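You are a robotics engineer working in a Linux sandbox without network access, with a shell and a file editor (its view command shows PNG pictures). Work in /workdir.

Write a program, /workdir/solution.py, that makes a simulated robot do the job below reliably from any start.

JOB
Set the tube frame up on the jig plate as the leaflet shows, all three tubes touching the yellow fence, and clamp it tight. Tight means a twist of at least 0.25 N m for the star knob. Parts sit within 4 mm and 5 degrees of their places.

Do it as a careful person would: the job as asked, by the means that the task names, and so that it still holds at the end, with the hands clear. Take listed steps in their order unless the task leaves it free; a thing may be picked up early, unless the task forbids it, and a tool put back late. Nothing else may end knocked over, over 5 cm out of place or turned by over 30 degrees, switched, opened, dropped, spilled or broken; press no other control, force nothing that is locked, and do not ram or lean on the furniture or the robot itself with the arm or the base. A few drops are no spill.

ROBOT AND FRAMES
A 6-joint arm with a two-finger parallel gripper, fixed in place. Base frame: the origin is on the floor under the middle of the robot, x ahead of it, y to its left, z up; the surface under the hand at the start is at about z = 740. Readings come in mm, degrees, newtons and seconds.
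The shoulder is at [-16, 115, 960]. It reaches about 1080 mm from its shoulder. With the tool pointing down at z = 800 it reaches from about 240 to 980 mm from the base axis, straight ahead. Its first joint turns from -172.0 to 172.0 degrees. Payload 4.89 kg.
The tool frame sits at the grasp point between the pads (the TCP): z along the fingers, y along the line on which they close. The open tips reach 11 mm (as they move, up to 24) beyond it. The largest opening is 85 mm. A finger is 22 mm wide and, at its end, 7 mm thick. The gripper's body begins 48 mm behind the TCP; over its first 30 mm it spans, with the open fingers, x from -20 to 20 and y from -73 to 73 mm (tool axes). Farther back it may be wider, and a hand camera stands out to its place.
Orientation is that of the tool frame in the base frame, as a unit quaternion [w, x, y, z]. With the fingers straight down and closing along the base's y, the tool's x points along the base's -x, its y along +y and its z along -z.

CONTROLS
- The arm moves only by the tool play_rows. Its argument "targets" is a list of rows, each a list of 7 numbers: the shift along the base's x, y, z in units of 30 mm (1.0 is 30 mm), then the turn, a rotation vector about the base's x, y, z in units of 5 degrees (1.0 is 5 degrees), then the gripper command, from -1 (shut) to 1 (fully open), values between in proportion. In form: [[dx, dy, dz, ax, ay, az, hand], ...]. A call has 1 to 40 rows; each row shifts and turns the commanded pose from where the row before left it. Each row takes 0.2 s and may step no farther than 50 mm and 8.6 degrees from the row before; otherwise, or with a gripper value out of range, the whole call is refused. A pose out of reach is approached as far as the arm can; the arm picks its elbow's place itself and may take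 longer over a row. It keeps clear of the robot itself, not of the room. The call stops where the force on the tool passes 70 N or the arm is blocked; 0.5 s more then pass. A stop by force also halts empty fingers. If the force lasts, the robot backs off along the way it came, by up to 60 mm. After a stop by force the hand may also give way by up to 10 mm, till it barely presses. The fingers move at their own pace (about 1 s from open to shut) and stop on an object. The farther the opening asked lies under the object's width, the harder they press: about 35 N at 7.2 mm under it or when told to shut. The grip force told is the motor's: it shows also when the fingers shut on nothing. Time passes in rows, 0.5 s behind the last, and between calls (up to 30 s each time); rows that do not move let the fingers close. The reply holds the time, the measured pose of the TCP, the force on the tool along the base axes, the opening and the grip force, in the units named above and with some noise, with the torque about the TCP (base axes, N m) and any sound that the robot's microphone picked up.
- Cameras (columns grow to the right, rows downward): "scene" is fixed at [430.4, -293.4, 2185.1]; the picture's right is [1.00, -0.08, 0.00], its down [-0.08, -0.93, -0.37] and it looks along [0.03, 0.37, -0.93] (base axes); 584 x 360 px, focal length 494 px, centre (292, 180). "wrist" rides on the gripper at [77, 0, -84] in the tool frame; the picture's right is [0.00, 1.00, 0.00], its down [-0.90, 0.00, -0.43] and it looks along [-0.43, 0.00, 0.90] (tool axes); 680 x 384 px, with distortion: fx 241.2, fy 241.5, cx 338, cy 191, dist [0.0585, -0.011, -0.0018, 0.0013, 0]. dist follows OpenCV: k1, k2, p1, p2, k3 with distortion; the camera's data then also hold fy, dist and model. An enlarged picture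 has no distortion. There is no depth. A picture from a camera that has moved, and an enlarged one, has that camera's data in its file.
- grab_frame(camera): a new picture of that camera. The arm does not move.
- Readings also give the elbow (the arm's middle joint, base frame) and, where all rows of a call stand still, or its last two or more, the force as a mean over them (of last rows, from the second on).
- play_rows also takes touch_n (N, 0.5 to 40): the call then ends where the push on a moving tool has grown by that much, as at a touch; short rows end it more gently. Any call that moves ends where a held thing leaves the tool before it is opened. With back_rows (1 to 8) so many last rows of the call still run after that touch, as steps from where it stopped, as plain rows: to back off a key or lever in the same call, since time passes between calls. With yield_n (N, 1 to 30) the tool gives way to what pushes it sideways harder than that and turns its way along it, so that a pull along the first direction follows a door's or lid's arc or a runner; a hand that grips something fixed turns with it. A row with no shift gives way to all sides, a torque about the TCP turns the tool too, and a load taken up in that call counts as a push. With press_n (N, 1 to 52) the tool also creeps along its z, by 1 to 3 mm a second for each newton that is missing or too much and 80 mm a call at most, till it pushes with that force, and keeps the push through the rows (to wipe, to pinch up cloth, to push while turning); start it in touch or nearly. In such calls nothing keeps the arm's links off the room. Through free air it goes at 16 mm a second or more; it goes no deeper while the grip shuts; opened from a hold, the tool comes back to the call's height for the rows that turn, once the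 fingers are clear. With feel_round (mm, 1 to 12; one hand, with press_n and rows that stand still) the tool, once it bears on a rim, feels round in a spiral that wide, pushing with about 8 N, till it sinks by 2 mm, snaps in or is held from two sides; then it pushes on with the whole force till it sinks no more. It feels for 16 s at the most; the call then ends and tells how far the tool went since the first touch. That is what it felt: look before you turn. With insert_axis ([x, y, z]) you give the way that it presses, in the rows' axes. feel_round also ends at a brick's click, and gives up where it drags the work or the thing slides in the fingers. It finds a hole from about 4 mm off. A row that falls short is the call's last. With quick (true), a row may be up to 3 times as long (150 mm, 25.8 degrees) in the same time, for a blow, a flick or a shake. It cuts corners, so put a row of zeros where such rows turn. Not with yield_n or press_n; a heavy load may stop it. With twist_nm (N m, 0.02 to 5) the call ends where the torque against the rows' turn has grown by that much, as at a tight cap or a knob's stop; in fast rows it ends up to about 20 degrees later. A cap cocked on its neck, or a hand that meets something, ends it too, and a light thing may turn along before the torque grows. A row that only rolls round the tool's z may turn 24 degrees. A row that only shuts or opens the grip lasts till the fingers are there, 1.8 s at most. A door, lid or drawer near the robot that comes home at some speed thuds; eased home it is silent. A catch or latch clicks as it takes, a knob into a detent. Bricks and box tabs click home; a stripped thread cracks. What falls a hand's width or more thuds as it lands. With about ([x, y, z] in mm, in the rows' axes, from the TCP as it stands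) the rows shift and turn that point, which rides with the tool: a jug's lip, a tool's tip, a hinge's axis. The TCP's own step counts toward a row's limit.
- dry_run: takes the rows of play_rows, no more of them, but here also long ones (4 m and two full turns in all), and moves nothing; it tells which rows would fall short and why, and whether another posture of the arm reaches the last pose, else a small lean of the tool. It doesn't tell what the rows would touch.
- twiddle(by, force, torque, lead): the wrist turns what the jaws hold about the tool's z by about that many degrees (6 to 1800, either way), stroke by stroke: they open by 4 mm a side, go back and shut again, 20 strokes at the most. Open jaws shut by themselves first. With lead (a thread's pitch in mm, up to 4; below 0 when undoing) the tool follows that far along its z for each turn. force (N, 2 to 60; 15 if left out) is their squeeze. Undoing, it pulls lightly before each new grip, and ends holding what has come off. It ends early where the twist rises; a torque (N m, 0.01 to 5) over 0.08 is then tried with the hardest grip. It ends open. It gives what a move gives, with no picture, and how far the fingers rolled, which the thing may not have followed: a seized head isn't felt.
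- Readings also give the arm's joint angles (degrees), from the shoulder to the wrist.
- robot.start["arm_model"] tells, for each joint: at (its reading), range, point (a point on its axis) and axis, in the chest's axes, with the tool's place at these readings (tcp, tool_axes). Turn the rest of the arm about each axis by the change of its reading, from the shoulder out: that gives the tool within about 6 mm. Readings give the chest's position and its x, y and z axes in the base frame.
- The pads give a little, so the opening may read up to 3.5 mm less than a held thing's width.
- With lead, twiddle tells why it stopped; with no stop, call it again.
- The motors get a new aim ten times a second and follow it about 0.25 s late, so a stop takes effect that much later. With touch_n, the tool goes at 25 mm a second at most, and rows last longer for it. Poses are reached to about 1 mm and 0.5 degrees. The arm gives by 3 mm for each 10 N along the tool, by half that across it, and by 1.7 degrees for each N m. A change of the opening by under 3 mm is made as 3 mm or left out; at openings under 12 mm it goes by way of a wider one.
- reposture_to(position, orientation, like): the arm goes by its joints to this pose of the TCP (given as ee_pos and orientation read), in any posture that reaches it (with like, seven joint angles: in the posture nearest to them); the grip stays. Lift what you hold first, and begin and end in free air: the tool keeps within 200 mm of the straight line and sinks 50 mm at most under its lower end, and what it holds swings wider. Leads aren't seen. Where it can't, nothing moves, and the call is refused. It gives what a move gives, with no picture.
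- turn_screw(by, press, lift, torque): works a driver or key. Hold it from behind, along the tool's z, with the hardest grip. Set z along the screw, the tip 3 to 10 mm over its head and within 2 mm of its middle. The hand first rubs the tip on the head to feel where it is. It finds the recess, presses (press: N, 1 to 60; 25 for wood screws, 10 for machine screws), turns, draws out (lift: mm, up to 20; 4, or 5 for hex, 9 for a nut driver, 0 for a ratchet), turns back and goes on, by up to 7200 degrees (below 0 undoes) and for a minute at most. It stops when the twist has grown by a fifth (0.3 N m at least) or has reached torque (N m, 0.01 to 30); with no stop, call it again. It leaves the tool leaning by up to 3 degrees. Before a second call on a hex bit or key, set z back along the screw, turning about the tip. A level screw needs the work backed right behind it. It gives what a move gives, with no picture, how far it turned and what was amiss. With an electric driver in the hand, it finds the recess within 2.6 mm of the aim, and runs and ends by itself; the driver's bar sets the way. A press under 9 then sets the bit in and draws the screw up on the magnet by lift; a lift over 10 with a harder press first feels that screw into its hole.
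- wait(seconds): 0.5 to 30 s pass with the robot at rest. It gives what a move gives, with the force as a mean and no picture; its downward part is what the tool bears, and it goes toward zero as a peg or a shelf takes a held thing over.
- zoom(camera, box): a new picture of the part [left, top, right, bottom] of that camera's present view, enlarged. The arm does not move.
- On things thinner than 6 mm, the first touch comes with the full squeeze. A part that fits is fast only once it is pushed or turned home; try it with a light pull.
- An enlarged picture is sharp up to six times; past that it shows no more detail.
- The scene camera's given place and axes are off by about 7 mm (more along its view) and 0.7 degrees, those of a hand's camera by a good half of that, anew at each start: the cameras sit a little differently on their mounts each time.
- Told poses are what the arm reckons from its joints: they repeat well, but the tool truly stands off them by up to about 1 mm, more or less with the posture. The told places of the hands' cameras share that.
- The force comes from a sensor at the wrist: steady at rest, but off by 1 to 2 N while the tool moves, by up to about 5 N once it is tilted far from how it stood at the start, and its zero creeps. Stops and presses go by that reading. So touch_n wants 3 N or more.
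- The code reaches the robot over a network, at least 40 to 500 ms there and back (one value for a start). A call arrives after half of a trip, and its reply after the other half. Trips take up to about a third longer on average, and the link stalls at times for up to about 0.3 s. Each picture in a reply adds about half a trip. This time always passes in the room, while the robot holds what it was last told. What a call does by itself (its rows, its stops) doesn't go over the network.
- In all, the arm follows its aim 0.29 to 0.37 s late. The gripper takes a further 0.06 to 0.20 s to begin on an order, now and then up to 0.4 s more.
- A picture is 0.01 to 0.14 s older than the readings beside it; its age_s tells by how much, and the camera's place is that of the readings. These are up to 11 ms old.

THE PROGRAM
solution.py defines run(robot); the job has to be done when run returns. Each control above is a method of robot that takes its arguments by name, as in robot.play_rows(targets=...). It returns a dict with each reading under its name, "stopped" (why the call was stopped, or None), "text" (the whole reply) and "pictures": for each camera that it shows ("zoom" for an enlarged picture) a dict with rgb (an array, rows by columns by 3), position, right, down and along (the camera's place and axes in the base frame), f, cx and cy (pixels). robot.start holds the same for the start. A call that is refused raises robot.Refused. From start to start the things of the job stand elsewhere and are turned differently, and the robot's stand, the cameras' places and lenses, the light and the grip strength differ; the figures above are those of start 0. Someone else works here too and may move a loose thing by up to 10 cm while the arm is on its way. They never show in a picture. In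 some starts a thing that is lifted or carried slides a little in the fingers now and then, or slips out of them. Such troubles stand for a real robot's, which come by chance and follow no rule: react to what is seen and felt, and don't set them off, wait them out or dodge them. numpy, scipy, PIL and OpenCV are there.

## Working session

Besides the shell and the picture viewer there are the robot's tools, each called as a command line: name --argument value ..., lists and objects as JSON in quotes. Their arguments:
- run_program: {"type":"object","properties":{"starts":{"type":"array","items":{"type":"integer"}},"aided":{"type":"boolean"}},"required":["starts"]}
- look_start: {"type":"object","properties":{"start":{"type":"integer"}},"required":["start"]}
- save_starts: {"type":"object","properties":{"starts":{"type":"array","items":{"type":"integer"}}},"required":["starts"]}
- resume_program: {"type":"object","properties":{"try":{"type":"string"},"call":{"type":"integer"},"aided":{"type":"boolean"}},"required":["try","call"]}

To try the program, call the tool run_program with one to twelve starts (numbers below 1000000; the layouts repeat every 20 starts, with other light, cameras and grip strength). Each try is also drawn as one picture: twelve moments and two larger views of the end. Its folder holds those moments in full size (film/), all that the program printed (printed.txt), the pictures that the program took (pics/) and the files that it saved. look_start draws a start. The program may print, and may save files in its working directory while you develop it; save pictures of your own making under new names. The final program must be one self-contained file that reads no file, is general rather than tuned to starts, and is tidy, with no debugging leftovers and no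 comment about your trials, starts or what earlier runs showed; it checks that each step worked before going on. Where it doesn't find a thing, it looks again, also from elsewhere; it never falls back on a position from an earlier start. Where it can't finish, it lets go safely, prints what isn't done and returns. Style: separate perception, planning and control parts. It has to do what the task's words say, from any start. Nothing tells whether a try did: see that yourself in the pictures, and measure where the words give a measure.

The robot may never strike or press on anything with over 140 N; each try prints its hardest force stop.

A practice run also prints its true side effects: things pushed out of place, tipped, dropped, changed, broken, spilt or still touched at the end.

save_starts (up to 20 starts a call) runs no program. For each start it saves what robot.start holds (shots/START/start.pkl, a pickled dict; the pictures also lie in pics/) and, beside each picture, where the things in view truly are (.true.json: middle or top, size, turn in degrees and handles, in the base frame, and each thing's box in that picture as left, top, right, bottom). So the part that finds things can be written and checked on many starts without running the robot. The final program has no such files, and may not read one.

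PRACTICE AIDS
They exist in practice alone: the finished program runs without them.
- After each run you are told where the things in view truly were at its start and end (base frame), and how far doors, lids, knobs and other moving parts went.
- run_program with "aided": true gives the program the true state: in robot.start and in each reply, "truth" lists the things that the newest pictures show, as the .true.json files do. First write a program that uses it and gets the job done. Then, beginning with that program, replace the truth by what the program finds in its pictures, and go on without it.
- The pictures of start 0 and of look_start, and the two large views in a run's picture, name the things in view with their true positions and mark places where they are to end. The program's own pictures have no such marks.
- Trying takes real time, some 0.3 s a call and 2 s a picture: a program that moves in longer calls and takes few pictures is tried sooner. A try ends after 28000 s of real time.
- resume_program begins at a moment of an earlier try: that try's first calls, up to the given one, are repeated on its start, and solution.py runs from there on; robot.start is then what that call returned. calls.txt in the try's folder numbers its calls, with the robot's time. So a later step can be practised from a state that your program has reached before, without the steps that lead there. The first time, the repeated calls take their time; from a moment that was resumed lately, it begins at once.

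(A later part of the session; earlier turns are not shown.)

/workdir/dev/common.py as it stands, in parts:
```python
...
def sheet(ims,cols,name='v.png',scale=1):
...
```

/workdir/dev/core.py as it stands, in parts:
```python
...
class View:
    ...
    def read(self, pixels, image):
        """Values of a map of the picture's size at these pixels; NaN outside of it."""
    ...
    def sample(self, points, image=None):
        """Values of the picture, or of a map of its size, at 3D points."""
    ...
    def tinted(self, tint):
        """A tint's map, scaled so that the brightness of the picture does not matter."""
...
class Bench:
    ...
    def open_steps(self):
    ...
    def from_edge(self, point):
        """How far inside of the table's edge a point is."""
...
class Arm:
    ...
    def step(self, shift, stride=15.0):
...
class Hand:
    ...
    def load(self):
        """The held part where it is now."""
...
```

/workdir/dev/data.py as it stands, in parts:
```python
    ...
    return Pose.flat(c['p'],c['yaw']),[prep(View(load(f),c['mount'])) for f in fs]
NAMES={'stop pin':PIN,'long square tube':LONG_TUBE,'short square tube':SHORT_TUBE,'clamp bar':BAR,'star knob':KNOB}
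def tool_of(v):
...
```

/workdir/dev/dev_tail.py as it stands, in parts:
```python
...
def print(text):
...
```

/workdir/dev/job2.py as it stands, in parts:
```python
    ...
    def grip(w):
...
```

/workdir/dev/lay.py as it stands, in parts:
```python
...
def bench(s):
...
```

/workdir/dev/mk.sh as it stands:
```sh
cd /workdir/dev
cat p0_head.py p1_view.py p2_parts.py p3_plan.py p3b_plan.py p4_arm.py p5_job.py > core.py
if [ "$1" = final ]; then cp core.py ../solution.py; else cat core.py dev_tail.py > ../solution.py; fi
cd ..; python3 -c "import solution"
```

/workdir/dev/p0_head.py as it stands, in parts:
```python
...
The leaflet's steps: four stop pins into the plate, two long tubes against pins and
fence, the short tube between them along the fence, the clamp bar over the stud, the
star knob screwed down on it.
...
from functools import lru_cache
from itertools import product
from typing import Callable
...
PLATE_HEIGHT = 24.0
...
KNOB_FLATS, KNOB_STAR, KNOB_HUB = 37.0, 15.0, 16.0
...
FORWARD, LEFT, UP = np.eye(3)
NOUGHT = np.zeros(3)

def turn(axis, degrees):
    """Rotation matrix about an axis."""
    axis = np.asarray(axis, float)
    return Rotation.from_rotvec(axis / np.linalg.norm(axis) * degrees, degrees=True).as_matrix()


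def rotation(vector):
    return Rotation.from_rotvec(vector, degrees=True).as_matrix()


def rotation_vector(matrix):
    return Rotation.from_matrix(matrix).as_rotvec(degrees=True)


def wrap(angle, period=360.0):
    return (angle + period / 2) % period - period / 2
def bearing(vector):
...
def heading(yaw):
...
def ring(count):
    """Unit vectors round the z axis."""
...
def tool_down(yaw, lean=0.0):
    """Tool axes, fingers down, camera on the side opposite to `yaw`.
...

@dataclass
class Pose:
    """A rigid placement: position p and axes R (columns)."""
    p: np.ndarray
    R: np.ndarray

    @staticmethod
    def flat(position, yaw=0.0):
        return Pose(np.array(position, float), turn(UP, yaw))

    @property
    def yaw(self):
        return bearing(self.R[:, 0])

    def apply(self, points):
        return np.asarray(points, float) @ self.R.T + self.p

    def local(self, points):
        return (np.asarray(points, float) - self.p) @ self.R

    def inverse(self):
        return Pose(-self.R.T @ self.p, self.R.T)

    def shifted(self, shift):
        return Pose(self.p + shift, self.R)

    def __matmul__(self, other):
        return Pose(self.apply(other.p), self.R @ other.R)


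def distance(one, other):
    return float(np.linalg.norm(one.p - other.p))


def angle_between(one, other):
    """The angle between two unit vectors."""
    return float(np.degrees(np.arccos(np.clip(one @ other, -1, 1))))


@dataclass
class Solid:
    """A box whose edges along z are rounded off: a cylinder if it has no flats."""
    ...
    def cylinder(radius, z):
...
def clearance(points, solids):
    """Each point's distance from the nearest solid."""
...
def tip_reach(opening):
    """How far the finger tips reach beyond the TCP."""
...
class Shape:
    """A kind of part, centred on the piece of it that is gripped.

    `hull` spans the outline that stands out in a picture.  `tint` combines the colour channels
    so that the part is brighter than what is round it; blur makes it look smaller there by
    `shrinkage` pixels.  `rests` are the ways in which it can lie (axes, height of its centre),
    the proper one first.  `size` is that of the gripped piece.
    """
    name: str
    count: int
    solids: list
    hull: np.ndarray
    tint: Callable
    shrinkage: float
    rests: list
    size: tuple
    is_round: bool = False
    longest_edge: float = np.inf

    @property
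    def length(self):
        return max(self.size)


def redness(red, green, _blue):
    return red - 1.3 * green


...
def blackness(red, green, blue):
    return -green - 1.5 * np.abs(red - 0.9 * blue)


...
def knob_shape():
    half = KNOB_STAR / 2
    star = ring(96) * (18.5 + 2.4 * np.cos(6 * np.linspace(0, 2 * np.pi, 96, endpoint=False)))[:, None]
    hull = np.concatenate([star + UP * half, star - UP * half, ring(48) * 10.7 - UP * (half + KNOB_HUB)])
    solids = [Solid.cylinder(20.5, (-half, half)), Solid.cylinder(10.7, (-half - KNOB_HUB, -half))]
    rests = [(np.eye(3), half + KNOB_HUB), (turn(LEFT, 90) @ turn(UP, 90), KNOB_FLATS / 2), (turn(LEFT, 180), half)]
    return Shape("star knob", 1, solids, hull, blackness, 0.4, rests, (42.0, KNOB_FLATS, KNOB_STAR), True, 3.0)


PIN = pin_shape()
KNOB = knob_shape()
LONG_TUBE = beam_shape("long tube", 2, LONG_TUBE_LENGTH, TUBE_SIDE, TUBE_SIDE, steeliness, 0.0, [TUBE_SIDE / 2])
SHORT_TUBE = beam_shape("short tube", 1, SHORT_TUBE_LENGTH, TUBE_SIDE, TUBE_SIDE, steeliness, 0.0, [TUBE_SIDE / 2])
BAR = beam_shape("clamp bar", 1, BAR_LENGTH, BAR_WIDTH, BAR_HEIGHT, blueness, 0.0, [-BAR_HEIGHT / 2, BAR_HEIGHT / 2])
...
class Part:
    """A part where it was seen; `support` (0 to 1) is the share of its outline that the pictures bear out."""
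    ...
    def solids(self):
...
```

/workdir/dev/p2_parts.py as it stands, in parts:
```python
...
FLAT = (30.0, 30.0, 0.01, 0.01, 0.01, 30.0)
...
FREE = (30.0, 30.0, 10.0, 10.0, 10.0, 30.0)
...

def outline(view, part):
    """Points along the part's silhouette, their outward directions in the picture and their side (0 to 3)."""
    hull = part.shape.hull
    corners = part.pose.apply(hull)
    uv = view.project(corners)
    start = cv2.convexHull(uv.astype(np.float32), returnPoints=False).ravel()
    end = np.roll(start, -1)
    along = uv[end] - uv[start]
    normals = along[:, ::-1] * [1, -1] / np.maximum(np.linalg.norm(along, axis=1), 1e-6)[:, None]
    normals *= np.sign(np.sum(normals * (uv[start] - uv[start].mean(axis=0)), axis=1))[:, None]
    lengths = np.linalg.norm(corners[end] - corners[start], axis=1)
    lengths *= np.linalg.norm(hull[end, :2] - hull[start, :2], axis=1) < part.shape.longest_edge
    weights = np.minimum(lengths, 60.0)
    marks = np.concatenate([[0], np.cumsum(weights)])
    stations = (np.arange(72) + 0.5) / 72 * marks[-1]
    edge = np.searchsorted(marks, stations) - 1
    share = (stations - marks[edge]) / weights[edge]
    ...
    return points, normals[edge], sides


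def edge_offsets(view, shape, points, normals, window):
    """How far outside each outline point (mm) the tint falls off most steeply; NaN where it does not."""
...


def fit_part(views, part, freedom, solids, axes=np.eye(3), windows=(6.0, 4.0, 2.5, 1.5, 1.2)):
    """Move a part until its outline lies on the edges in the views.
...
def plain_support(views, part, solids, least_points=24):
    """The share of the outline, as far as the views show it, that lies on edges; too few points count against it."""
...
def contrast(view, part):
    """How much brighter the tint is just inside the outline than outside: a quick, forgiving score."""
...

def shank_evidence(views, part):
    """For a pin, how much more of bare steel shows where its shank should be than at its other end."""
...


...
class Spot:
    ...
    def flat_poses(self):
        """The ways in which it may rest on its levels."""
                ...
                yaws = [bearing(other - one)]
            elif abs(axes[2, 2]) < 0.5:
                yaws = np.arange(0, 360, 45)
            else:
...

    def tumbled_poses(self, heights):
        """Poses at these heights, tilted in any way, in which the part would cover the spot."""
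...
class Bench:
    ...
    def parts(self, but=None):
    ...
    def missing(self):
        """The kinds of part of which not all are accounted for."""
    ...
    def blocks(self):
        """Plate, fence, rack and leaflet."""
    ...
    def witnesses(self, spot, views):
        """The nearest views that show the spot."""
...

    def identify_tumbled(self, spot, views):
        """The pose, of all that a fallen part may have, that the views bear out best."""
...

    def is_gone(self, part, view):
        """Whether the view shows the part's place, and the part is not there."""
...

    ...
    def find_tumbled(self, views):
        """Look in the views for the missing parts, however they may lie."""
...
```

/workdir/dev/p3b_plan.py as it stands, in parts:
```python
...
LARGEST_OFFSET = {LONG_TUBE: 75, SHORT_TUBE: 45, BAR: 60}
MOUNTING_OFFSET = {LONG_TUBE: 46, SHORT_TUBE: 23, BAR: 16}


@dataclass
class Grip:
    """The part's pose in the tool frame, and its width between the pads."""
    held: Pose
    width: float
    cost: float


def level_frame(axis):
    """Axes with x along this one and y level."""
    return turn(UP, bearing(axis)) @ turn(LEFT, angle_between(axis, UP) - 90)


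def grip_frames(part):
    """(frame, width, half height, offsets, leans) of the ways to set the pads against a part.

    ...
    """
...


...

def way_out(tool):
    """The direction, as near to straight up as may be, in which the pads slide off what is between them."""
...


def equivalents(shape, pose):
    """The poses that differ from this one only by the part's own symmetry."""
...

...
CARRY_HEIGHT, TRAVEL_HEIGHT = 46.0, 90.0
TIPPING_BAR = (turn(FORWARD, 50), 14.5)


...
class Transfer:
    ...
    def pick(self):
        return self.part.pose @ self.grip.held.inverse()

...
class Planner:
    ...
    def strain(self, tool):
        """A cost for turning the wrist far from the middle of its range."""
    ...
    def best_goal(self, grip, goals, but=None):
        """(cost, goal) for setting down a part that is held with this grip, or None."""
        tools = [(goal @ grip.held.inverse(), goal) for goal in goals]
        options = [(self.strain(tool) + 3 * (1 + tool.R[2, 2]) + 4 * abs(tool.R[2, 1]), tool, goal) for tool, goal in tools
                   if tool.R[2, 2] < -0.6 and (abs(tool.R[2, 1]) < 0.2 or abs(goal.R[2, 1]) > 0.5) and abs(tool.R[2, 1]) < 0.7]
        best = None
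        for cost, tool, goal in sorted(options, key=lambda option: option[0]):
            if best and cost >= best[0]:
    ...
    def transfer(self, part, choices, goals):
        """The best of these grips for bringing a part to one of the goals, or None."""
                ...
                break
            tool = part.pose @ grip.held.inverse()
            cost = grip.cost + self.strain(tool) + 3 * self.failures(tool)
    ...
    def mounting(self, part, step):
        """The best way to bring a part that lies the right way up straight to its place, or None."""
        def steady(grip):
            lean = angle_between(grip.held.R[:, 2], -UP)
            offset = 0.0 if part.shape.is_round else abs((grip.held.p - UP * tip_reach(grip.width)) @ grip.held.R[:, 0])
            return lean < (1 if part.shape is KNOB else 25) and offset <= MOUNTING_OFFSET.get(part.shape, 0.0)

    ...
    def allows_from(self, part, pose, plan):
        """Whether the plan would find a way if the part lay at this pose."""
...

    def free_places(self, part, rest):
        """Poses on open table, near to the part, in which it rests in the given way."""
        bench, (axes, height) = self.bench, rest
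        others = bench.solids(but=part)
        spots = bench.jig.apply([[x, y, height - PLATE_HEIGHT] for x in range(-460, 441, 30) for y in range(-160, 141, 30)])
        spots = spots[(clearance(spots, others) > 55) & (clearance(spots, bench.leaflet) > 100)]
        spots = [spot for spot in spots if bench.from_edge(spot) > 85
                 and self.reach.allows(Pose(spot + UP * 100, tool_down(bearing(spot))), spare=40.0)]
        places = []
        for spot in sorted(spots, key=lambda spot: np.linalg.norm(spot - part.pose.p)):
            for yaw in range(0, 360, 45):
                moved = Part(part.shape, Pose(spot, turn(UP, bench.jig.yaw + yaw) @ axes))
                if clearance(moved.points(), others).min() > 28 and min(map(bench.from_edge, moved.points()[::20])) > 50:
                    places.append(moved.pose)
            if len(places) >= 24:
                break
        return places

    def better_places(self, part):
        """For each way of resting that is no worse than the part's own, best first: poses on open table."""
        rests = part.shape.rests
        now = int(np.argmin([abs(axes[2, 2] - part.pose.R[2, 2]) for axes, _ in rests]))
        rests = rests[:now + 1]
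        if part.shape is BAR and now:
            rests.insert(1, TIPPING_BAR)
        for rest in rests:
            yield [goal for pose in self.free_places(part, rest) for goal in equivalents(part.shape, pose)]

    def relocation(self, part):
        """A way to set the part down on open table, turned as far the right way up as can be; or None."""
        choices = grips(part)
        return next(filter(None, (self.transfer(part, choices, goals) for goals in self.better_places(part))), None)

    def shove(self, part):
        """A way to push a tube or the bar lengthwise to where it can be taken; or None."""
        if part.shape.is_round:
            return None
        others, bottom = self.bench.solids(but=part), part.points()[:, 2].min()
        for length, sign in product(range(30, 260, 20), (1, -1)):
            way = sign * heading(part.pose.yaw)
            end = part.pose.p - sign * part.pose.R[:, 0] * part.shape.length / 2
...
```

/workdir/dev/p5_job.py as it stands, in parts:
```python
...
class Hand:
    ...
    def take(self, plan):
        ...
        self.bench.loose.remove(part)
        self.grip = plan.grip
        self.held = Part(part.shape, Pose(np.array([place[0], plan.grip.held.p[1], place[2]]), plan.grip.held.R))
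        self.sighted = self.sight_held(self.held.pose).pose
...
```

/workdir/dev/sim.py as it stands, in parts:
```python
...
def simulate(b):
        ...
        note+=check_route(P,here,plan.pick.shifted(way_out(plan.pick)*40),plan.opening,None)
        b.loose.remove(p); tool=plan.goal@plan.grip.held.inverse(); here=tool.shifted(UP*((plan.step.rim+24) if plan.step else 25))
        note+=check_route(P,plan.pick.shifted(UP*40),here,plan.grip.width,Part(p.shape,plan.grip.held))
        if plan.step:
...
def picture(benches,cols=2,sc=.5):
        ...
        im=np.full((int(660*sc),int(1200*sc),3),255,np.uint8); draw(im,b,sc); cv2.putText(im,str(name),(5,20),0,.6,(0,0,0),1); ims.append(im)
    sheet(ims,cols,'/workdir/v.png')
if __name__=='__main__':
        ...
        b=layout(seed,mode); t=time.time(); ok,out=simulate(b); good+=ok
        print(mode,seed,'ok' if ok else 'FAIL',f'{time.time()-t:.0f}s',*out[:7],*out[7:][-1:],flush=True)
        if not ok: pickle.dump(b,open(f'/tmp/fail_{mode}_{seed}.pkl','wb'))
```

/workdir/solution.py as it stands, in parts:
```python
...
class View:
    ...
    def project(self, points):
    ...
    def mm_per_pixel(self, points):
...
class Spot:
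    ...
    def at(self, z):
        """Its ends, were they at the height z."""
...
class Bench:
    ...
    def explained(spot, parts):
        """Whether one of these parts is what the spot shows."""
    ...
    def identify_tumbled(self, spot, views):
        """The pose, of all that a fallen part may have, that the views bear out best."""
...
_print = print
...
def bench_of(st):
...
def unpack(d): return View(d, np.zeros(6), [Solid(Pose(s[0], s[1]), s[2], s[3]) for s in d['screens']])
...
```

```bash
cd /workdir/dev && export OMP_NUM_THREADS=1 OPENBLAS_NUM_THREADS=1 && python3 - <<'E'
def sub(f, a, b):
    s=open(f).read(); assert s.count(a)==1, (f,a,s.count(a)); open(f,'w').write(s.replace(a,b))
def between(f, a, b, new):
    s=open(f).read(); i=s.index(a); j=s.index(b,i); open(f,'w').write(s[:i]+new+s[j:])
f='p3b_plan.py'
between(f,'def grip_frames(part):','def way_out(tool):','''@dataclass
class Pinch:
    """A way to set the pads against a part: they close along the frame's y, and its z points up.

    The part reaches `half` below the frame.  The tool may be shifted along x by one of `offsets`,
    and leant about y by one of `leans`.
    """
    frame: Pose
    width: float
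    half: float
    offsets: tuple = (0.0,)
    leans: tuple = (0, -12, 12, -24, 24, -36, 45, -45)
    least_depth: float = 5.0
    cost: float = 0.0


def beam_pinches(part):
    _, width, height = part.shape.size
    pose = part.pose
    on_side = part.tilt > 45 and abs(pose.R[2, 1]) > abs(pose.R[2, 2])
    axes = pose.R @ turn(FORWARD, -90 * np.sign(pose.R[2, 1]) * on_side)
    width, height = (height, width) if on_side else (width, height)
    return [Pinch(Pose(pose.p, axes @ turn(UP, yaw)), width, height / 2,
                  LARGEST_OFFSET[part.shape] * np.linspace(-1, 1, 13), least_depth=7.9 - height / 2) for yaw in (0, 180)]


def standing_pinches(part):
    """For a pin or the knob that stands on either end."""
    _, width, height = part.shape.size
    axes = part.pose.R @ turn(LEFT, 180 * (part.tilt > 90))
    return [Pinch(Pose(part.pose.p, axes @ turn(UP, yaw)), width, height / 2, least_depth=7.9 - height / 2)
            for yaw in range(0, 360, 60 if part.shape is KNOB else 15)]


def lying_pinches(part):
    """For a pin or the knob on its side: square across it or, where there is no room for that, in any direction."""
    length, width, _ = part.shape.size
    axes, points = level_frame(part.pose.R[:, 2]), part.points()
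    found = [Pinch(Pose(part.pose.p, axes @ turn(UP, yaw)), length, width / 2, np.array((0, 2, 4, 8, -4)) * heading(yaw)[0],
                   (0, 45, -45, 52, -52, 38, -38, 25, -25)) for yaw in (0, 180)]
    for skew, offset in product((angle for angle in range(0, 360, 15) if angle % 180), (0, -7, 7)):
        frame = Pose.flat(part.pose.p, bearing(axes[:, 0]) + skew)
        x, y, z = frame.local(points).T
        y = y[np.abs(x - offset) < 11]
        found.append(Pinch(frame @ Pose.flat([0, (y.min() + y.max()) / 2, 0]), np.ptp(y), -z.min(), (offset,),
                           (0, 20, -20, 40, -40), cost=2 + 3 * abs(heading(2 * skew)[1])))
    return found


def grips(part):
    """The ways to take a part between the pads, cheapest first."""
    pinches = beam_pinches if not part.shape.is_round else lying_pinches if 45 < part.tilt < 135 else standing_pinches
    found = []
    for pinch in pinches(part):
        depths = np.arange(pinch.half - 2.5, pinch.least_depth, -3.0)
        for lean, depth, offset in product(pinch.leans, depths, pinch.offsets):
            axes = tool_down(0, lean)
            bite = (depth - 11 * abs(axes[2, 0])) / -axes[2, 2]
            tool = pinch.frame @ Pose(offset * FORWARD + axes[:, 2] * (bite - tip_reach(pinch.width)), axes)
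            if tool.R[2, 2] < -0.55:
                cost = (pinch.cost + 0.12 * (depths[0] - depth) + 0.04 * (abs(lean) + angle_between(tool.R[:, 2], -UP))
                        + 0.04 * abs(offset) + 0.3 * (offset > 0) + 4 * abs(tool.R[2, 1]))
                found.append(Grip(Part(part.shape, tool.inverse() @ part.pose), pinch.width, cost))
    return sorted(found, key=lambda grip: grip.cost)


''')
s=open(f).read()
s=s.replace('''    """The part's pose in the tool frame, and its width between the pads."""
    held: Pose''','''    """The part as it sits in the tool frame, and its width between the pads."""
    held: Part''')
s=s.replace("    cost: float\n\n\ndef level_frame",'''    cost: float

    def tool_at(self, pose):
        """Where the tool is when the part has this pose."""
        return pose @ self.held.pose.inverse()


def level_frame''')
s=s.replace("return self.part.pose @ self.grip.held.inverse()","return self.grip.tool_at(self.part.pose)")
s=s.replace("tool = part.pose @ grip.held.inverse()","tool = grip.tool_at(part.pose)")
s=s.replace('''            lean = angle_between(grip.held.R[:, 2], -UP)
            offset = 0.0 if part.shape.is_round else abs((grip.held.p - UP * tip_reach(grip.width)) @ grip.held.R[:, 0])
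''','''            held = grip.held.pose
            lean = angle_between(held.R[:, 2], -UP)
            offset = 0.0 if part.shape.is_round else abs((held.p - UP * tip_reach(grip.width)) @ held.R[:, 0])
''')
open(f,'w').write(s)
between(f,'        tools = [(goal @ grip.held.inverse(), goal) for goal in goals]','        best = None\n        for cost, tool, goal','''        most_roll = 0.7 if grip.held.shape is BAR else 0.2
        upward = np.reshape([goal.R[2] for goal in goals], (-1, 3)) @ grip.held.pose.R.T
        tools = [(grip.tool_at(goal), goal) for goal, (_, roll, z) in zip(goals, upward) if z < -0.6 and abs(roll) < most_roll]
        options = [(self.strain(tool) + 3 * (1 + tool.R[2, 2]) + 4 * abs(tool.R[2, 1]), tool, goal) for tool, goal in tools]
''')
between(f,'    def free_places(self, part, rest):','    def shove(self, part):','''    def free_places(self, part, rest):
        """Poses on open table in which the part rests in the given way: near to it, and within easy reach."""
        bench, (axes, height) = self.bench, rest
        others = bench.solids(but=part)
        spots = bench.jig.apply([[x, y, height - PLATE_HEIGHT] for x in range(-460, 441, 30) for y in range(-160, 141, 30)])
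        spots = spots[(clearance(spots, others) > 55) & (clearance(spots, bench.leaflet) > 100)]
        stretch = np.linalg.norm(spots - self.reach.shoulder, axis=1) / self.reach.arm_length
        effort = np.linalg.norm(spots - part.pose.p, axis=1) + 1500 * np.maximum(stretch - 0.85, 0)
        taken = []
        for spot in spots[np.argsort(effort)]:
            if bench.from_edge(spot) > 85 and all(np.linalg.norm(spot - other) > 50 for other in taken):
                for yaw in range(0, 360, 360 if part.shape.is_round and abs(axes[2, 2]) > 0.5 else 45):
                    moved = Part(part.shape, Pose(spot, turn(UP, bench.jig.yaw + yaw) @ axes))
                    if clearance(moved.points(), others).min() > 28 and min(map(bench.from_edge, moved.points()[::20])) > 50:
                        taken.append(spot)
                        yield moved.pose

    def goals_at(self, part, places):
        return [goal for pose in places for goal in equivalents(part.shape, pose)]

    def progress(self, part):
        """A move that mounts the part or, if it does not lie the right way up, turns it further that way; or None."""
        rests = better_rests(part)[:-1]
        if rests:
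            plans = (self.transfer(part, grips(part), self.goals_at(part, islice(self.free_places(part, rest), 8)))
                     for rest in rests)
        else:
            plans = (self.mounting(part, step) for step in self.bench.open_steps() if step.shape is part.shape)
        return next(filter(None, plans), None)

    def better_places(self, part):
        """Lists of goals on open table, the most useful first: as far the right way up as can be, with a way onward."""
        rests = better_rests(part)
        for rest in rests:
            places = list(islice(self.free_places(part, rest), 40))
            if rest is rests[-1]:
                onward = (pose for pose in places if self.allows_from(part, pose, self.progress))
                yield self.goals_at(part, islice(onward, 4))
            yield self.goals_at(part, places[:16])

    def relocation(self, part):
        """A way to set the part down on open table, better than it lies now; or None."""
        choices = grips(part)
        return next(filter(None, (self.transfer(part, choices, goals) for goals in self.better_places(part))), None)

''')
sub(f,'''def equivalents(shape, pose):''','''def better_rests(part):
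    """The ways of resting from the proper one down to the part's own."""
    rests = part.shape.rests
    own = int(np.argmin([abs(axes[2, 2] - part.pose.R[2, 2]) for axes, _ in rests]))
    return rests[:own] + [TIPPING_BAR] * (part.shape is BAR and own > 0) + [rests[own]]


def equivalents(shape, pose):''')
sub(f,'TIPPING_BAR = (turn(FORWARD, 50), 14.5)\n','')
sub(f,'MOUNTING_OFFSET = {LONG_TUBE: 46, SHORT_TUBE: 23, BAR: 16}\n','MOUNTING_OFFSET = {LONG_TUBE: 46, SHORT_TUBE: 23, BAR: 16}\nTIPPING_BAR = (turn(FORWARD, 50), 14.5)\n')
sub('p0_head.py','from itertools import product','from itertools import islice, product')
sub('p5_job.py','Pose(np.array([place[0], plan.grip.held.p[1], place[2]]), plan.grip.held.R))','Pose(np.array([place[0], planned.p[1], place[2]]), planned.R))')
sub('p5_job.py','        self.grip = plan.grip\n','        self.grip, planned = plan.grip, plan.grip.held.pose\n')
sub('dev_tail.py','plan.grip.held.R','plan.grip.held.pose.R')
sub('sim.py','tool=plan.goal@plan.grip.held.inverse()','tool=plan.grip.tool_at(plan.goal)')
sub('sim.py','Part(p.shape,plan.grip.held)','plan.grip.held')
E
sh mk.sh; (timeout 560 python3 sim.py 2 0 40 > s2a.txt 2>&1 &) ; timeout 560 python3 sim.py 1 0 30 > s1a.txt 2>&1; sleep 5; wc -l s2a.txt s1a.txt; cut -c1-200 s2a.txt s1a.txt | grep -E 'FAIL|!|Error|ok [0-9]{2,}s'
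```

```text
  33 s2a.txt
  28 s1a.txt
  61 total
2 3 ok 24s move:stop pin[297, 117]t90>t90 move:stop pin[290, -100]t90>t0
2 4 ok 15s
2 5 ok 31s move:clamp bar[279, 122]t90>t0
2 6 ok 22s move:clamp bar[438, 158]t90>t0
2 7 ok 18s move:clamp bar[415, 87]t90>t0
2 10 ok 28s move:stop pin[390, -53]t90>t0 move:clamp bar[436, -135]t90>t0
2 11 ok 25s move:clamp bar[449, 56]t90>t0
2 12 ok 14s move:clamp bar[472, 110]t90>t0
2 13 ok 22s move:clamp bar[392, 155]t90>t0
2 14 ok 28s move:clamp bar[143, -145]t90>t0
2 16 ok 14s move:long tube[-180, -48]t0>t0
2 17 ok 27s move:stop pin[363, -160]t90>t0 move:clamp bar[341, 14]t90>t0
2 18 ok 31s move:clamp bar[144, -171]t90>t0 move:star knob[329, 182]t0>t0
2 20 ok 22s move:long tube[-186, 63]t0>t0 move:clamp bar[420, 117]t90>t0
2 22 ok 11s move:stop pin[247, -100]t90>t0
2 23 ok 23s move:clamp bar[429, 35]t90>t0
2 24 ok 21s move:clamp bar[306, 7]t90>t0
2 25 ok 21s move:clamp bar[487, -95]t90>t0
2 26 ok 25s move:clamp bar[383, -179]t90>t0
2 27 ok 21s move:clamp bar[447, -83]t90>t0
2 29 ok 11s
2 31 ok 26s move:clamp bar[330, 11]t90>t0
1 0 ok 16s move:star knob[444, -125]t180>t90 move:star knob[380, -100]t90>t0
1 2 ok 31s move:stop pin[353, 141]t90>t90 move:stop pin[290, 50]t90>t0
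1 3 ok 10s move:star knob[431, 93]t180>t90 move:star knob[350, -100]t90>t0
1 4 ok 43s move:star knob[456, 173]t90>t90 move:star knob[350, 20]t90>t0
1 5 ok 42s move:stop pin[367, 115]t90>t90 move:stop pin[53, 161]t90>t90 move:stop pin[290, -40]t90>t0 move:stop pin[350, -100]t90>t0
1 7 ok 10s move:stop pin[403, -154]t90>t0
1 8 ok 12s move:stop pin[319, -100]t90>t0 move:stop pin[248, -192]t90>t0
1 9 ok 43s move:stop pin[235, 94]t90>t90 move:stop pin[235, -80]t90>t90 move:stop pin[290, -10]t90>t0 move:stop pin[290, -100]t90>t0
1 10 ok 24s move:stop pin[405, -117]t90>t0 move:stop pin[416, 226]t90>t90 move:stop pin[380, -100]t90>t0
1 12 ok 14s move:stop pin[271, 137]t90>t0 move:star knob[464, 123]t90>t0
1 13 ok 15s move:star knob[441, 13]t180>t90 move:star knob[320, -40]t90>t0
1 14 ok 24s move:stop pin[-185, 79]t90>t90 move:stop pin[320, 50]t90>t0
1 15 ok 22s move:stop pin[-213, 143]t90>t90 move:stop pin[-370, -100]t90>t0 move:star knob[417, 160]t0>t0
1 16 ok 27s move:stop pin[-232, 193]t90>t90 move:stop pin[-220, 80]t90>t0
1 18 ok 10s move:stop pin[414, 134]t90>t0
1 20 ok 26s move:stop pin[-197, 154]t90>t90 move:stop pin[-220, -70]t90>t0
1 23 ok 79s move:star knob[-176, 126]t90>t90 move:star knob[-220, 110]t90>t0
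1 24 ok 10s move:star knob[357, 136]t180>t90 move:star knob[290, -100]t90>t0
1 26 ok 15s move:star knob[80, -181]t180>t90 move:star knob[290, -40]t90>t0
1 27 ok 10s move:stop pin[400, -147]t90>t0
```

```bash
cd /workdir/dev && export OMP_NUM_THREADS=1 OPENBLAS_NUM_THREADS=1 && python3 - <<'E'
def sub(f, a, b):
    s=open(f).read(); assert s.count(a)==1, (f,a,s.count(a)); open(f,'w').write(s.replace(a,b))
sub('p0_head.py','''def turn(axis, degrees):
    """Rotation matrix about an axis."""
    axis = np.asarray(axis, float)
    return Rotation.from_rotvec(axis / np.linalg.norm(axis) * degrees, degrees=True).as_matrix()


def rotation(vector):
    return Rotation.from_rotvec(vector, degrees=True).as_matrix()
''','''def rotation(vector):
    """The matrix of a rotation vector."""
    return cv2.Rodrigues(np.radians(np.asarray(vector, float)))[0]


def turn(axis, degrees):
    """The matrix of a rotation about a unit vector."""
    return rotation(axis * degrees)
''')
E
grep -n "turn(" p*.py | grep -v "turn(UP\|turn(LEFT\|turn(FORWARD\|return\|def turn"; sh mk.sh; python3 -m cProfile -s cumtime sim.py 1 2 5 | head -40 | cut -c1-150
```

```text
1 2 ok 37s move:stop pin[353, 141]t90>t90 move:stop pin[290, 50]t90>t0
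1 3 ok 13s move:star knob[431, 93]t180>t90 move:star knob[350, -100]t90>t0
1 4 ok 55s move:star knob[456, 173]t90>t90 move:star knob[350, 20]t90>t0
         86486995 function calls (86442727 primitive calls) in 105.510 seconds

   Ordered by: cumulative time

   ncalls  tottime  percall  cumtime  percall filename:lineno(function)
    549/1    0.007    0.000  105.895  105.895 {built-in method builtins.exec}
        1    0.000    0.000  105.895  105.895 sim.py:1(<module>)
        3    0.003    0.001  105.337   35.112 sim.py:43(simulate)
      166    0.125    0.001   89.260    0.538 core.py:1364(transfer)
       39    0.011    0.000   79.916    2.049 core.py:1468(next_move)
3993/3970    0.002    0.000   76.038    0.019 {built-in method builtins.next}
       12    0.001    0.000   75.810    6.317 core.py:1443(relocation)
       30    0.000    0.000   74.990    2.500 core.py:1446(<genexpr>)
       33    0.000    0.000   56.791    1.721 core.py:1472(choose)
    68675    1.027    0.000   52.361    0.001 core.py:1318(room)
     8172    2.107    0.000   47.312    0.006 core.py:1347(best_goal)
       30    0.001    0.000   44.169    1.472 core.py:1433(better_places)
    34/18    0.001    0.000   43.767    2.431 core.py:1420(goals_at)
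       20    0.000    0.000   43.719    2.186 core.py:1439(<genexpr>)
       16    0.000    0.000   43.719    2.732 core.py:1396(allows_from)
       16    0.000    0.000   43.719    2.732 core.py:1423(progress)
       32    0.016    0.001   43.718    1.366 core.py:1427(<genexpr>)
  2131660   34.651    0.000   41.024    0.000 core.py:149(distance)
   598023    6.745    0.000   38.189    0.000 core.py:1120(wrist)
       12    0.000    0.000   37.891    3.158 core.py:1479(<genexpr>)
    11398    0.024    0.000   34.813    0.003 core.py:1341(best_opening)
   183826    0.236    0.000   24.215    0.000 core.py:1330(strain)
641348/616742    0.134    0.000   23.309    0.000 {built-in method builtins.max}
    32808    0.043    0.000   23.180    0.001 core.py:1345(<genexpr>)
   124712    0.403    0.000   23.179    0.000 core.py:166(clearance)
      153    0.091    0.001   22.994    0.150 core.py:1382(mounting)
   598026    6.802    0.000   22.668    0.000 numeric.py:1556(cross)
      153    0.001    0.000   18.899    0.124 core.py:1475(<genexpr>)
   273100    0.395    0.000   18.380    0.000 core.py:1137(yaw)
   100317    0.961    0.000   14.502    0.000 core.py:1130(allows)
  1794078    3.793    0.000   14.460    0.000 numeric.py:1482(moveaxis)
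    51371    0.114    0.000   13.319    0.000 core.py:1334(reaches)
```

```bash
cd /workdir/dev && export OMP_NUM_THREADS=1 OPENBLAS_NUM_THREADS=1 && mkdir -p /tmp/simA && cp *.py bench*.pkl /tmp/simA/ && cd /tmp/simA && (nohup sh -c 'python3 sim.py 1 30 130 > s1.txt 2>&1; python3 sim.py 2 33 100 > s2.txt 2>&1; python3 sim.py 0 12 200 > s0.txt 2>&1' >/dev/null 2>&1 &) ; cd /workdir/dev; ls ../runs/020_start*/tumbled_* | wc -l; python3 - <<'E'
import pickle,glob
for f in sorted(glob.glob('/workdir/runs/020_start[49]/tumbled_*.pkl'))[:3]:
    c=pickle.load(open(f,'rb')); print(f,len(c['views']),[t for t in (c['truth'] if isinstance(c['truth'],list) else c['truth'].get('things',[])) if 'knob' in t['name']] if c['truth'] else None)
E
grep -n "hull" p*.py | cut -c1-170
```

```text
123
/workdir/runs/020_start4/tumbled_137.pkl 3 [{'name': 'star knob', 'centre': [910.0, 305.0, 755.0], 'size': [42.0, 37.0, 31.0], 'yaw': 20.0, 'tilt': 0, 'foot_top_z': [740.0, 771.0]}]
/workdir/runs/020_start4/tumbled_202.pkl 3 [{'name': 'star knob', 'centre': [910.0, 305.0, 755.0], 'size': [42.0, 37.0, 31.0], 'yaw': 20.0, 'tilt': 0, 'foot_top_z': [740.0, 771.0]}]
/workdir/runs/020_start4/tumbled_208.pkl 3 [{'name': 'star knob', 'centre': [910.0, 305.0, 755.0], 'size': [42.0, 37.0, 31.0], 'yaw': 20.0, 'tilt': 0, 'foot_top_z': [740.0, 771.0]}]
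p0_head.py:210:    `hull` spans the outline that stands out in a picture.  `tint` combines the colour channels
p0_head.py:218:    hull: np.ndarray
p0_head.py:248:    hull = np.array(list(product((-length / 2, length / 2), (-width / 2, width / 2), outline_levels)))
p0_head.py:251:    return Shape(name, count, [body], hull, tint, shrinkage, rests, (length, width, height))
p0_head.py:256:    hull = np.concatenate([ring(48) * radius + UP * z for radius, z in
p0_head.py:260:    return Shape("stop pin", 4, solids, hull, redness, 0.3, rests, (2 * PIN_RADIUS, 2 * PIN_RADIUS, PIN_HEAD), True)
p0_head.py:266:    hull = np.concatenate([star + UP * half, star - UP * half, ring(48) * 10.7 - UP * (half + KNOB_HUB)])
p0_head.py:269:    return Shape("star knob", 1, solids, hull, blackness, 0.4, rests, (42.0, KNOB_FLATS, KNOB_STAR), True, 3.0)
p2_parts.py:13:    hull = part.shape.hull
p2_parts.py:14:    corners = part.pose.apply(hull)
p2_parts.py:22:    lengths *= np.linalg.norm(hull[end, :2] - hull[start, :2], axis=1) < part.shape.longest_edge
p2_parts.py:248:                    poses.append(Pose((one + other) / 2 + along * shift - axes @ shape.hull.mean(axis=0), axes))
p2_parts.py:409:            ends = spot.at(part.pose.p[2] + part.shape.hull[:, 2].mean())
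```

```bash
cd /workdir/dev && export OMP_NUM_THREADS=1 OPENBLAS_NUM_THREADS=1 && python3 - <<'E'
def sub(f, a, b):
    s=open(f).read(); assert s.count(a)==1, (f,a,s.count(a)); open(f,'w').write(s.replace(a,b))
def between(f, a, b, new):
    s=open(f).read(); i=s.index(a); j=s.index(b,i); open(f,'w').write(s[:i]+new+s[j:])
f='p0_head.py'
sub(f,'''    `hull` spans the outline that stands out in a picture.  `tint` combines the colour channels
    so that the part is brighter than what is round it; blur makes it look smaller there by
    `shrinkage` pixels.  `rests` are the ways in which it can lie (axes, height of its centre),
    the proper one first.  `size` is that of the gripped piece.
''','''    `hulls` are the corners of the convex pieces whose outline stands out in a picture.  `tint`
    combines the colour channels so that the part is brighter than what is round it; blur makes it
    look smaller there by `shrinkage` pixels.  `rests` are the ways in which it can lie (axes,
    height of its centre), the proper one first.  `size` is that of the gripped piece.
''')
sub(f,"    hull: np.ndarray\n","    hulls: list\n")
sub(f,"    longest_edge: float = np.inf\n","")
sub(f,'''        return max(self.size)
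''','''        return max(self.size)

    @property
    def outline_height(self):
        return self.hulls[0][:, 2].mean()
''')
sub(f,"[body], hull, tint","[body], [hull], tint")
sub(f,"solids, hull, redness","solids, [hull], redness")
between(f,"    star = ring(96)","    solids = [Solid.cylinder(20.5",'''    star = ring(72) * (18.5 + 2.4 * np.cos(np.radians(6 * 5 * np.arange(72))))[:, None]
    lobes = [np.vstack([np.roll(star, 4 - 12 * k, axis=0)[:9], NOUGHT]) for k in range(6)]
    hulls = [np.concatenate([rim + UP * half, rim - UP * half]) for rim in [ring(24) * 16.4] + lobes]
    hulls.append(np.concatenate([ring(24) * 10.7 - UP * depth for depth in (half, half + KNOB_HUB)]))
''')
sub(f,"solids, hull, blackness, 0.4, rests, (42.0, KNOB_FLATS, KNOB_STAR), True, 3.0)","solids, hulls, blackness, 0.4, rests, (42.0, KNOB_FLATS, KNOB_STAR), True)")
f='p2_parts.py'
between(f,'def outline(view, part):','def edge_offsets(','''def convex_outline(view, corners):
    """The edges of a convex body's silhouette: their ends (3D) and their outward directions in the picture."""
    uv = view.project(corners)
    start = cv2.convexHull(uv.astype(np.float32), returnPoints=False).ravel()
    end = np.roll(start, -1)
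    along = uv[end] - uv[start]
    normals = along[:, ::-1] * [1, -1] / np.maximum(np.linalg.norm(along, axis=1), 1e-6)[:, None]
    normals *= np.sign(np.sum(normals * (uv[start] - uv[start].mean(axis=0)), axis=1))[:, None]
    return corners[start], corners[end], normals


def outline(view, part, count=72):
    """Points along the part's silhouette, their outward directions in the picture and their side (0 to 3)."""
    pieces = [convex_outline(view, part.pose.apply(hull)) for hull in part.shape.hulls]
    starts, ends, normals = map(np.concatenate, zip(*pieces))
    lengths = np.linalg.norm(ends - starts, axis=1)
    weights = np.minimum(lengths, 60.0)
    marks = np.concatenate([[0], np.cumsum(weights)])
    stations = np.arange(0.5, count * len(pieces)) / (count * len(pieces)) * marks[-1]
    edge = np.searchsorted(marks, stations) - 1
    points = starts[edge] + ((stations - marks[edge]) / weights[edge])[:, None] * (ends - starts)[edge]
    if len(pieces) > 1:
        beyond = view.project(points) @ normals.T - np.sum(view.project(starts) * normals, axis=1)
        firsts = np.cumsum([0] + [len(piece[0]) for piece in pieces[:-1]])
        outer = np.flatnonzero(np.maximum.reduceat(beyond, firsts, axis=1).min(axis=1) > -0.01)
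        outer = outer[np.linspace(0, len(outer) - 1, count).round().astype(int)]
        points, edge = points[outer], edge[outer]
    angles = np.degrees(np.arctan2(normals[:, 1], normals[:, 0]))
    return points, normals[edge], np.round((angles[edge] - angles[lengths.argmax()]) / 90).astype(int) % 4


''')
sub(f,"axes @ shape.hull.mean(axis=0)","axes[:, 2] * shape.outline_height")
sub(f,"part.shape.hull[:, 2].mean()","part.shape.outline_height")
E
sh mk.sh; cat > t13.py <<'E'
"""t13.py glob... : find_tumbled on saved cases against the truth"""
import sys,time; sys.path.insert(0,'/workdir')
from common import *
import solution as S
from solution import np,Part,Pose,PIN,KNOB,UP
NM={'stop pin':'stop pin','long tube':'long square tube','short tube':'short square tube','clamp bar':'clamp bar','star knob':'star knob'}
def middle(p): return p.pose.apply([0,0,-7 if p.shape is PIN else -8 if p.shape is KNOB else 0])
for f in [f for g in sys.argv[1:] for f in sorted(glob.glob('/workdir/runs/'+g))]:
    c=pickle.load(open(f,'rb')); b=S.bench_of(c['state']); V=[S.unpack(v) for v in c['views']]; old=list(b.loose); miss=b.missing(); t=time.time()
    if not miss: continue
    b.find_tumbled(V); out=[]; T=c['truth'] or []
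    for p in b.loose:
        if p in old: continue
        m=min((x for x in T if x['name']==NM[p.shape.name]),key=lambda x:np.linalg.norm(x['centre']-middle(p)),default=None)
        out.append(f"{p.shape.name[:7]} s{p.support:.2f} t{p.tilt:.0f}"+(f"/{m['tilt']} d{np.linalg.norm(m['centre']-middle(p)):.0f}" if m else ' FALSE'))
    un=[f"{x['name'][:7]}{b.jig.local(x['centre']).round().astype(int).tolist()}t{x['tilt']}" for x in T if x['name'] in [NM[s.name] for s in b.missing()] and all(np.linalg.norm(middle(p)-x['centre'])>12 for p in b.parts())]
    print(f[-24:-4].replace('tumbled_',''),f'{time.time()-t:.0f}s',*out,'| unseen' if un else '',*un,flush=True)
E
timeout 550 python3 t13.py '020_start4/tumbled_[456]*' '020_start9/tumbled_4[3-9]*'
```

```text
0_start4/433 109s star kn s0.73 t86/90 d1 
0_start4/467 19s star kn s0.63 t92/90 d3 
0_start4/508 73s star kn s0.79 t89/90 d0 
0_start4/546 59s | unseen star kn[140, 86, -6]t90
0_start4/588 47s star kn s0.76 t88/90 d0 
0_start4/630 62s | unseen star kn[141, 84, -6]t90
0_start9/430 62s | unseen star kn[140, 50, -7]t64
0_start9/436 51s | unseen star kn[140, 50, -7]t64
0_start9/472 53s | unseen star kn[140, 50, -7]t64
```

```bash
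cd /workdir/dev && export OMP_NUM_THREADS=1 OPENBLAS_NUM_THREADS=1 && cat > t14.py <<'E'
"""t14.py case... : overlay of the best tumbled fit near the true knob/pin"""
import sys,time; sys.path.insert(0,'/workdir')
from common import *
import solution as S
from solution import *
ims=[]
for f in sys.argv[1:]:
    c=pickle.load(open('/workdir/runs/'+f+'.pkl','rb')); b=S.bench_of(c['state']); V=[S.unpack(v) for v in c['views']]
    x=[x for x in c['truth'] if x['name']=='star knob'][0]; ctr=np.array(x['centre']); best=None
    for v in V:
        sp=[s for s in b.spots(v,[KNOB],True) if not b.explained(s,b.parts())]
        d=[np.linalg.norm(s.at(ctr[2]).mean(0)-ctr) for s in sp]
        S._print(f,'spots',len(sp),np.round(sorted(d)[:2]))
        if sp and min(d)<25:
            t=time.time(); p=b.identify_tumbled(sp[int(np.argmin(d))],V); S._print('   ',round(p.support,2),round(p.tilt),x['tilt'],round(time.time()-t,1))
            if not best or p.support>best.support: best=p
    for v in V:
        u=v.project(ctr); r=int(45/v.mm_per_pixel(ctr)); sc=150/r
        M=np.array([[sc,0,150-sc*u[0]],[0,sc,150-sc*u[1]]]); im=cv2.warpAffine(np.clip(255*(v.rgb/255)**0.7,0,255).astype(np.uint8),M,(300,300))
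        if best:
            pts,_,_=outline(v,best); off=np.nan_to_num(edge_offsets(v,KNOB,pts,_ if False else outline(v,best)[1],2.0),nan=9)
            for q,o in zip(v.project(pts),off): cv2.circle(im,tuple((M@np.append(q,1)).round().astype(int).tolist()),1,(0,255,0) if abs(o)<.8 else (255,0,0),-1)
        ims.append(im)
    ims+=[np.zeros((300,300,3),np.uint8)]*(3-len(V))
sheet(ims,6,'/workdir/v.png',0.75)
E
timeout 550 python3 t14.py 020_start4/tumbled_546 020_start4/tumbled_630 020_start9/tumbled_436 020_start9/tumbled_472
```

```text
020_start4/tumbled_546 spots 4 [ 1. 90.]
    0.44 158 90 6.7
020_start4/tumbled_546 spots 3 [ 3. 73.]
    0.43 162 90 6.6
020_start4/tumbled_546 spots 6 [ 8. 82.]
    0.55 91 90 6.8
020_start4/tumbled_630 spots 5 [ 2. 71.]
    0.45 160 90 6.9
020_start4/tumbled_630 spots 3 [ 1. 74.]
    0.42 140 90 6.4
020_start4/tumbled_630 spots 5 [11. 82.]
    0.51 90 90 6.4
020_start9/tumbled_436 spots 3 [15. 93.]
    0.32 91 64 6.6
020_start9/tumbled_436 spots 2 [ 7. 79.]
    0.36 68 64 6.7
020_start9/tumbled_436 spots 5 [ 3. 95.]
    0.47 61 64 6.6
020_start9/tumbled_472 spots 2 [ 94. 128.]
020_start9/tumbled_472 spots 5 [ 3. 95.]
    0.39 65 64 6.8
020_start9/tumbled_472 spots 4 [ 7. 73.]
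    0.3 44 64 7.0
```

View /workdir/v.png

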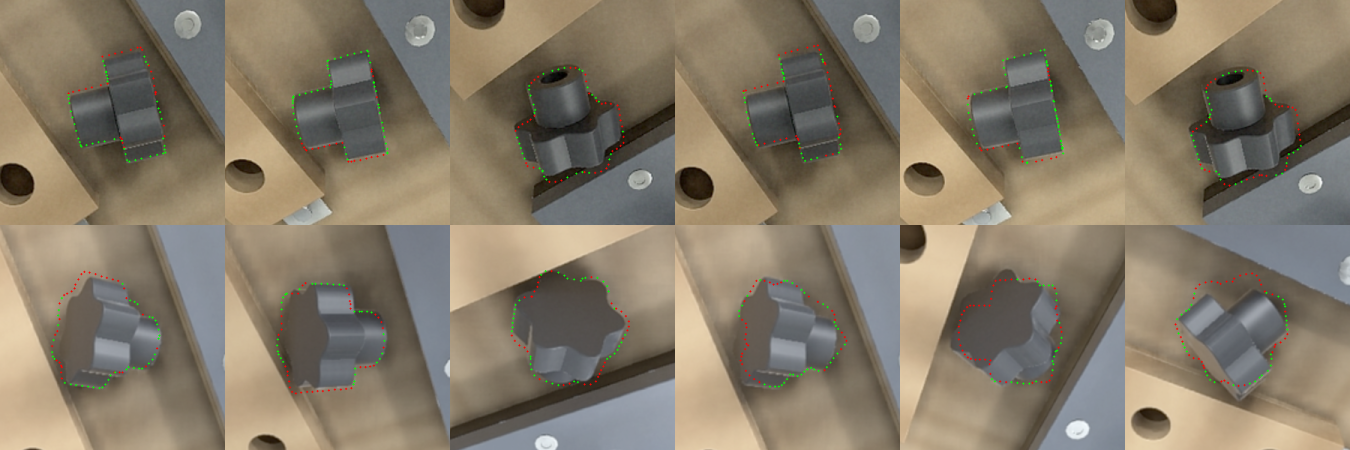

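```bash
cd /workdir/dev && export OMP_NUM_THREADS=1 OPENBLAS_NUM_THREADS=1 && python3 - <<'E'
def sub(f, a, b):
    s=open(f).read(); assert s.count(a)==1, (f,a,s.count(a)); open(f,'w').write(s.replace(a,b))
def between(f, a, b, new):
    s=open(f).read(); i=s.index(a); j=s.index(b,i); open(f,'w').write(s[:i]+new+s[j:])
f='p0_head.py'
sub(f,"    return -green - 1.5 * np.abs(red - 0.9 * blue)","    return -0.8 * green - 2.0 * np.abs(red - 0.9 * blue) * green.mean() / (green + 20)")
sub(f,"    rests = [(np.eye(3), half + KNOB_HUB), (turn(LEFT, 90) @ turn(UP, 90), KNOB_FLATS / 2), (turn(LEFT, 180), half)]\n",
"""    rests = [(np.eye(3), half + KNOB_HUB), (turn(LEFT, 64) @ turn(UP, 90), 19.9),
             (turn(LEFT, 90) @ turn(UP, 90), KNOB_FLATS / 2), (turn(LEFT, 180), half)]
""")
f='p2_parts.py'
between(f,'''    def identify_tumbled(self''','''    def is_gone(self''','''    def is_at_rest(self, part):
        """Whether the part touches what is under it, and is not sunk into it."""
        points = part.points()
        below = self.fixtures + [solid for other in self.parts() for solid in other.solids()]
        gap = min(clearance(points, below).min(), points[:, 2].min() - self.table_z)
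        return gap < 5 and min(clearance(points, self.blocks()).min(), points[:, 2].min() - self.table_z) > -4

    def identify_tumbled(self, spot, views):
        """The pose, of all that a fallen part may have, that the views bear out best; or None."""
        views, hiding = self.witnesses(spot, views), self.blocks() + [s for part in self.parts() for s in part.solids()]

        def likeliest(poses, count):
            parts = [Part(spot.shape, pose) for pose in poses if clearance(pose.p, hiding) > 0]
            return sorted(parts, key=lambda part: -sum(contrast(view, part) for view in views))[:count]

        def best(fits):
            for part in fits:
                part.support = plain_support(views, part, hiding, least_points=110) * self.is_at_rest(part)
            return max(fits, key=lambda part: part.support + 0.2 * shank_evidence(views, part), default=None)

        heights = self.table_z + np.arange(8, 112, 7)
        heights = sorted(heights, key=lambda z: -sum(filling(view, spot.shape, spot.at(z)) for view in views))
        flat = [fit_part(views, part, FLAT, hiding).pose for part in likeliest(spot.flat_poses(), 8)]
        starts = likeliest(flat, 3) + likeliest(spot.tumbled_poses(heights[:4] if spot.shape.is_round else heights), 12)
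        part = best([fit_part(views, part, FREE, hiding) for part in starts])
        if part and part.shape.is_round:
            turns = [turn(LEFT, 180)] if part.shape is PIN else [turn(UP, spin) for spin in (15, 30, 45)]
            part = best([part] + [fit_part(views, Part(part.shape, part.pose @ Pose(NOUGHT, axes)), FREE, hiding)
                                  for axes in turns])
        return part

''')
sub(f,'''def shank_evidence(views, part):''','''def filling(view, shape, ends):
    """How much of the part's tint the view shows round the middle of these ends."""
    points = ends.mean(axis=0) + np.concatenate([ring(8) * shape.length / 3, ring(4) * shape.length / 6])
    return float(np.nan_to_num(view.sample(points, view.tinted(shape.tint)), nan=-1.0).mean())


def shank_evidence(views, part):''')
sub(f,"            elif abs(axes[2, 2]) < 0.5:\n                yaws = np.arange(0, 360, 45)","            elif abs(axes[2, 2]) < 0.7:\n                yaws = np.arange(0, 360, 45)")
E
sh mk.sh; timeout 550 python3 t14.py 020_start4/tumbled_546 020_start4/tumbled_630 020_start9/tumbled_436 020_start9/tumbled_472 | grep -v spots
```

```text
    0.48 3 90 3.1
    0.47 104 90 3.1
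    0.83 90 90 3.1
    0.79 90 90 3.1
    0.79 91 90 3.1
    0.8 89 90 3.2
    0.29 78 64 3.3
    0.69 63 64 3.3
    0.71 65 64 3.4
    0.7 66 64 3.3
    0.36 64 64 3.3
```

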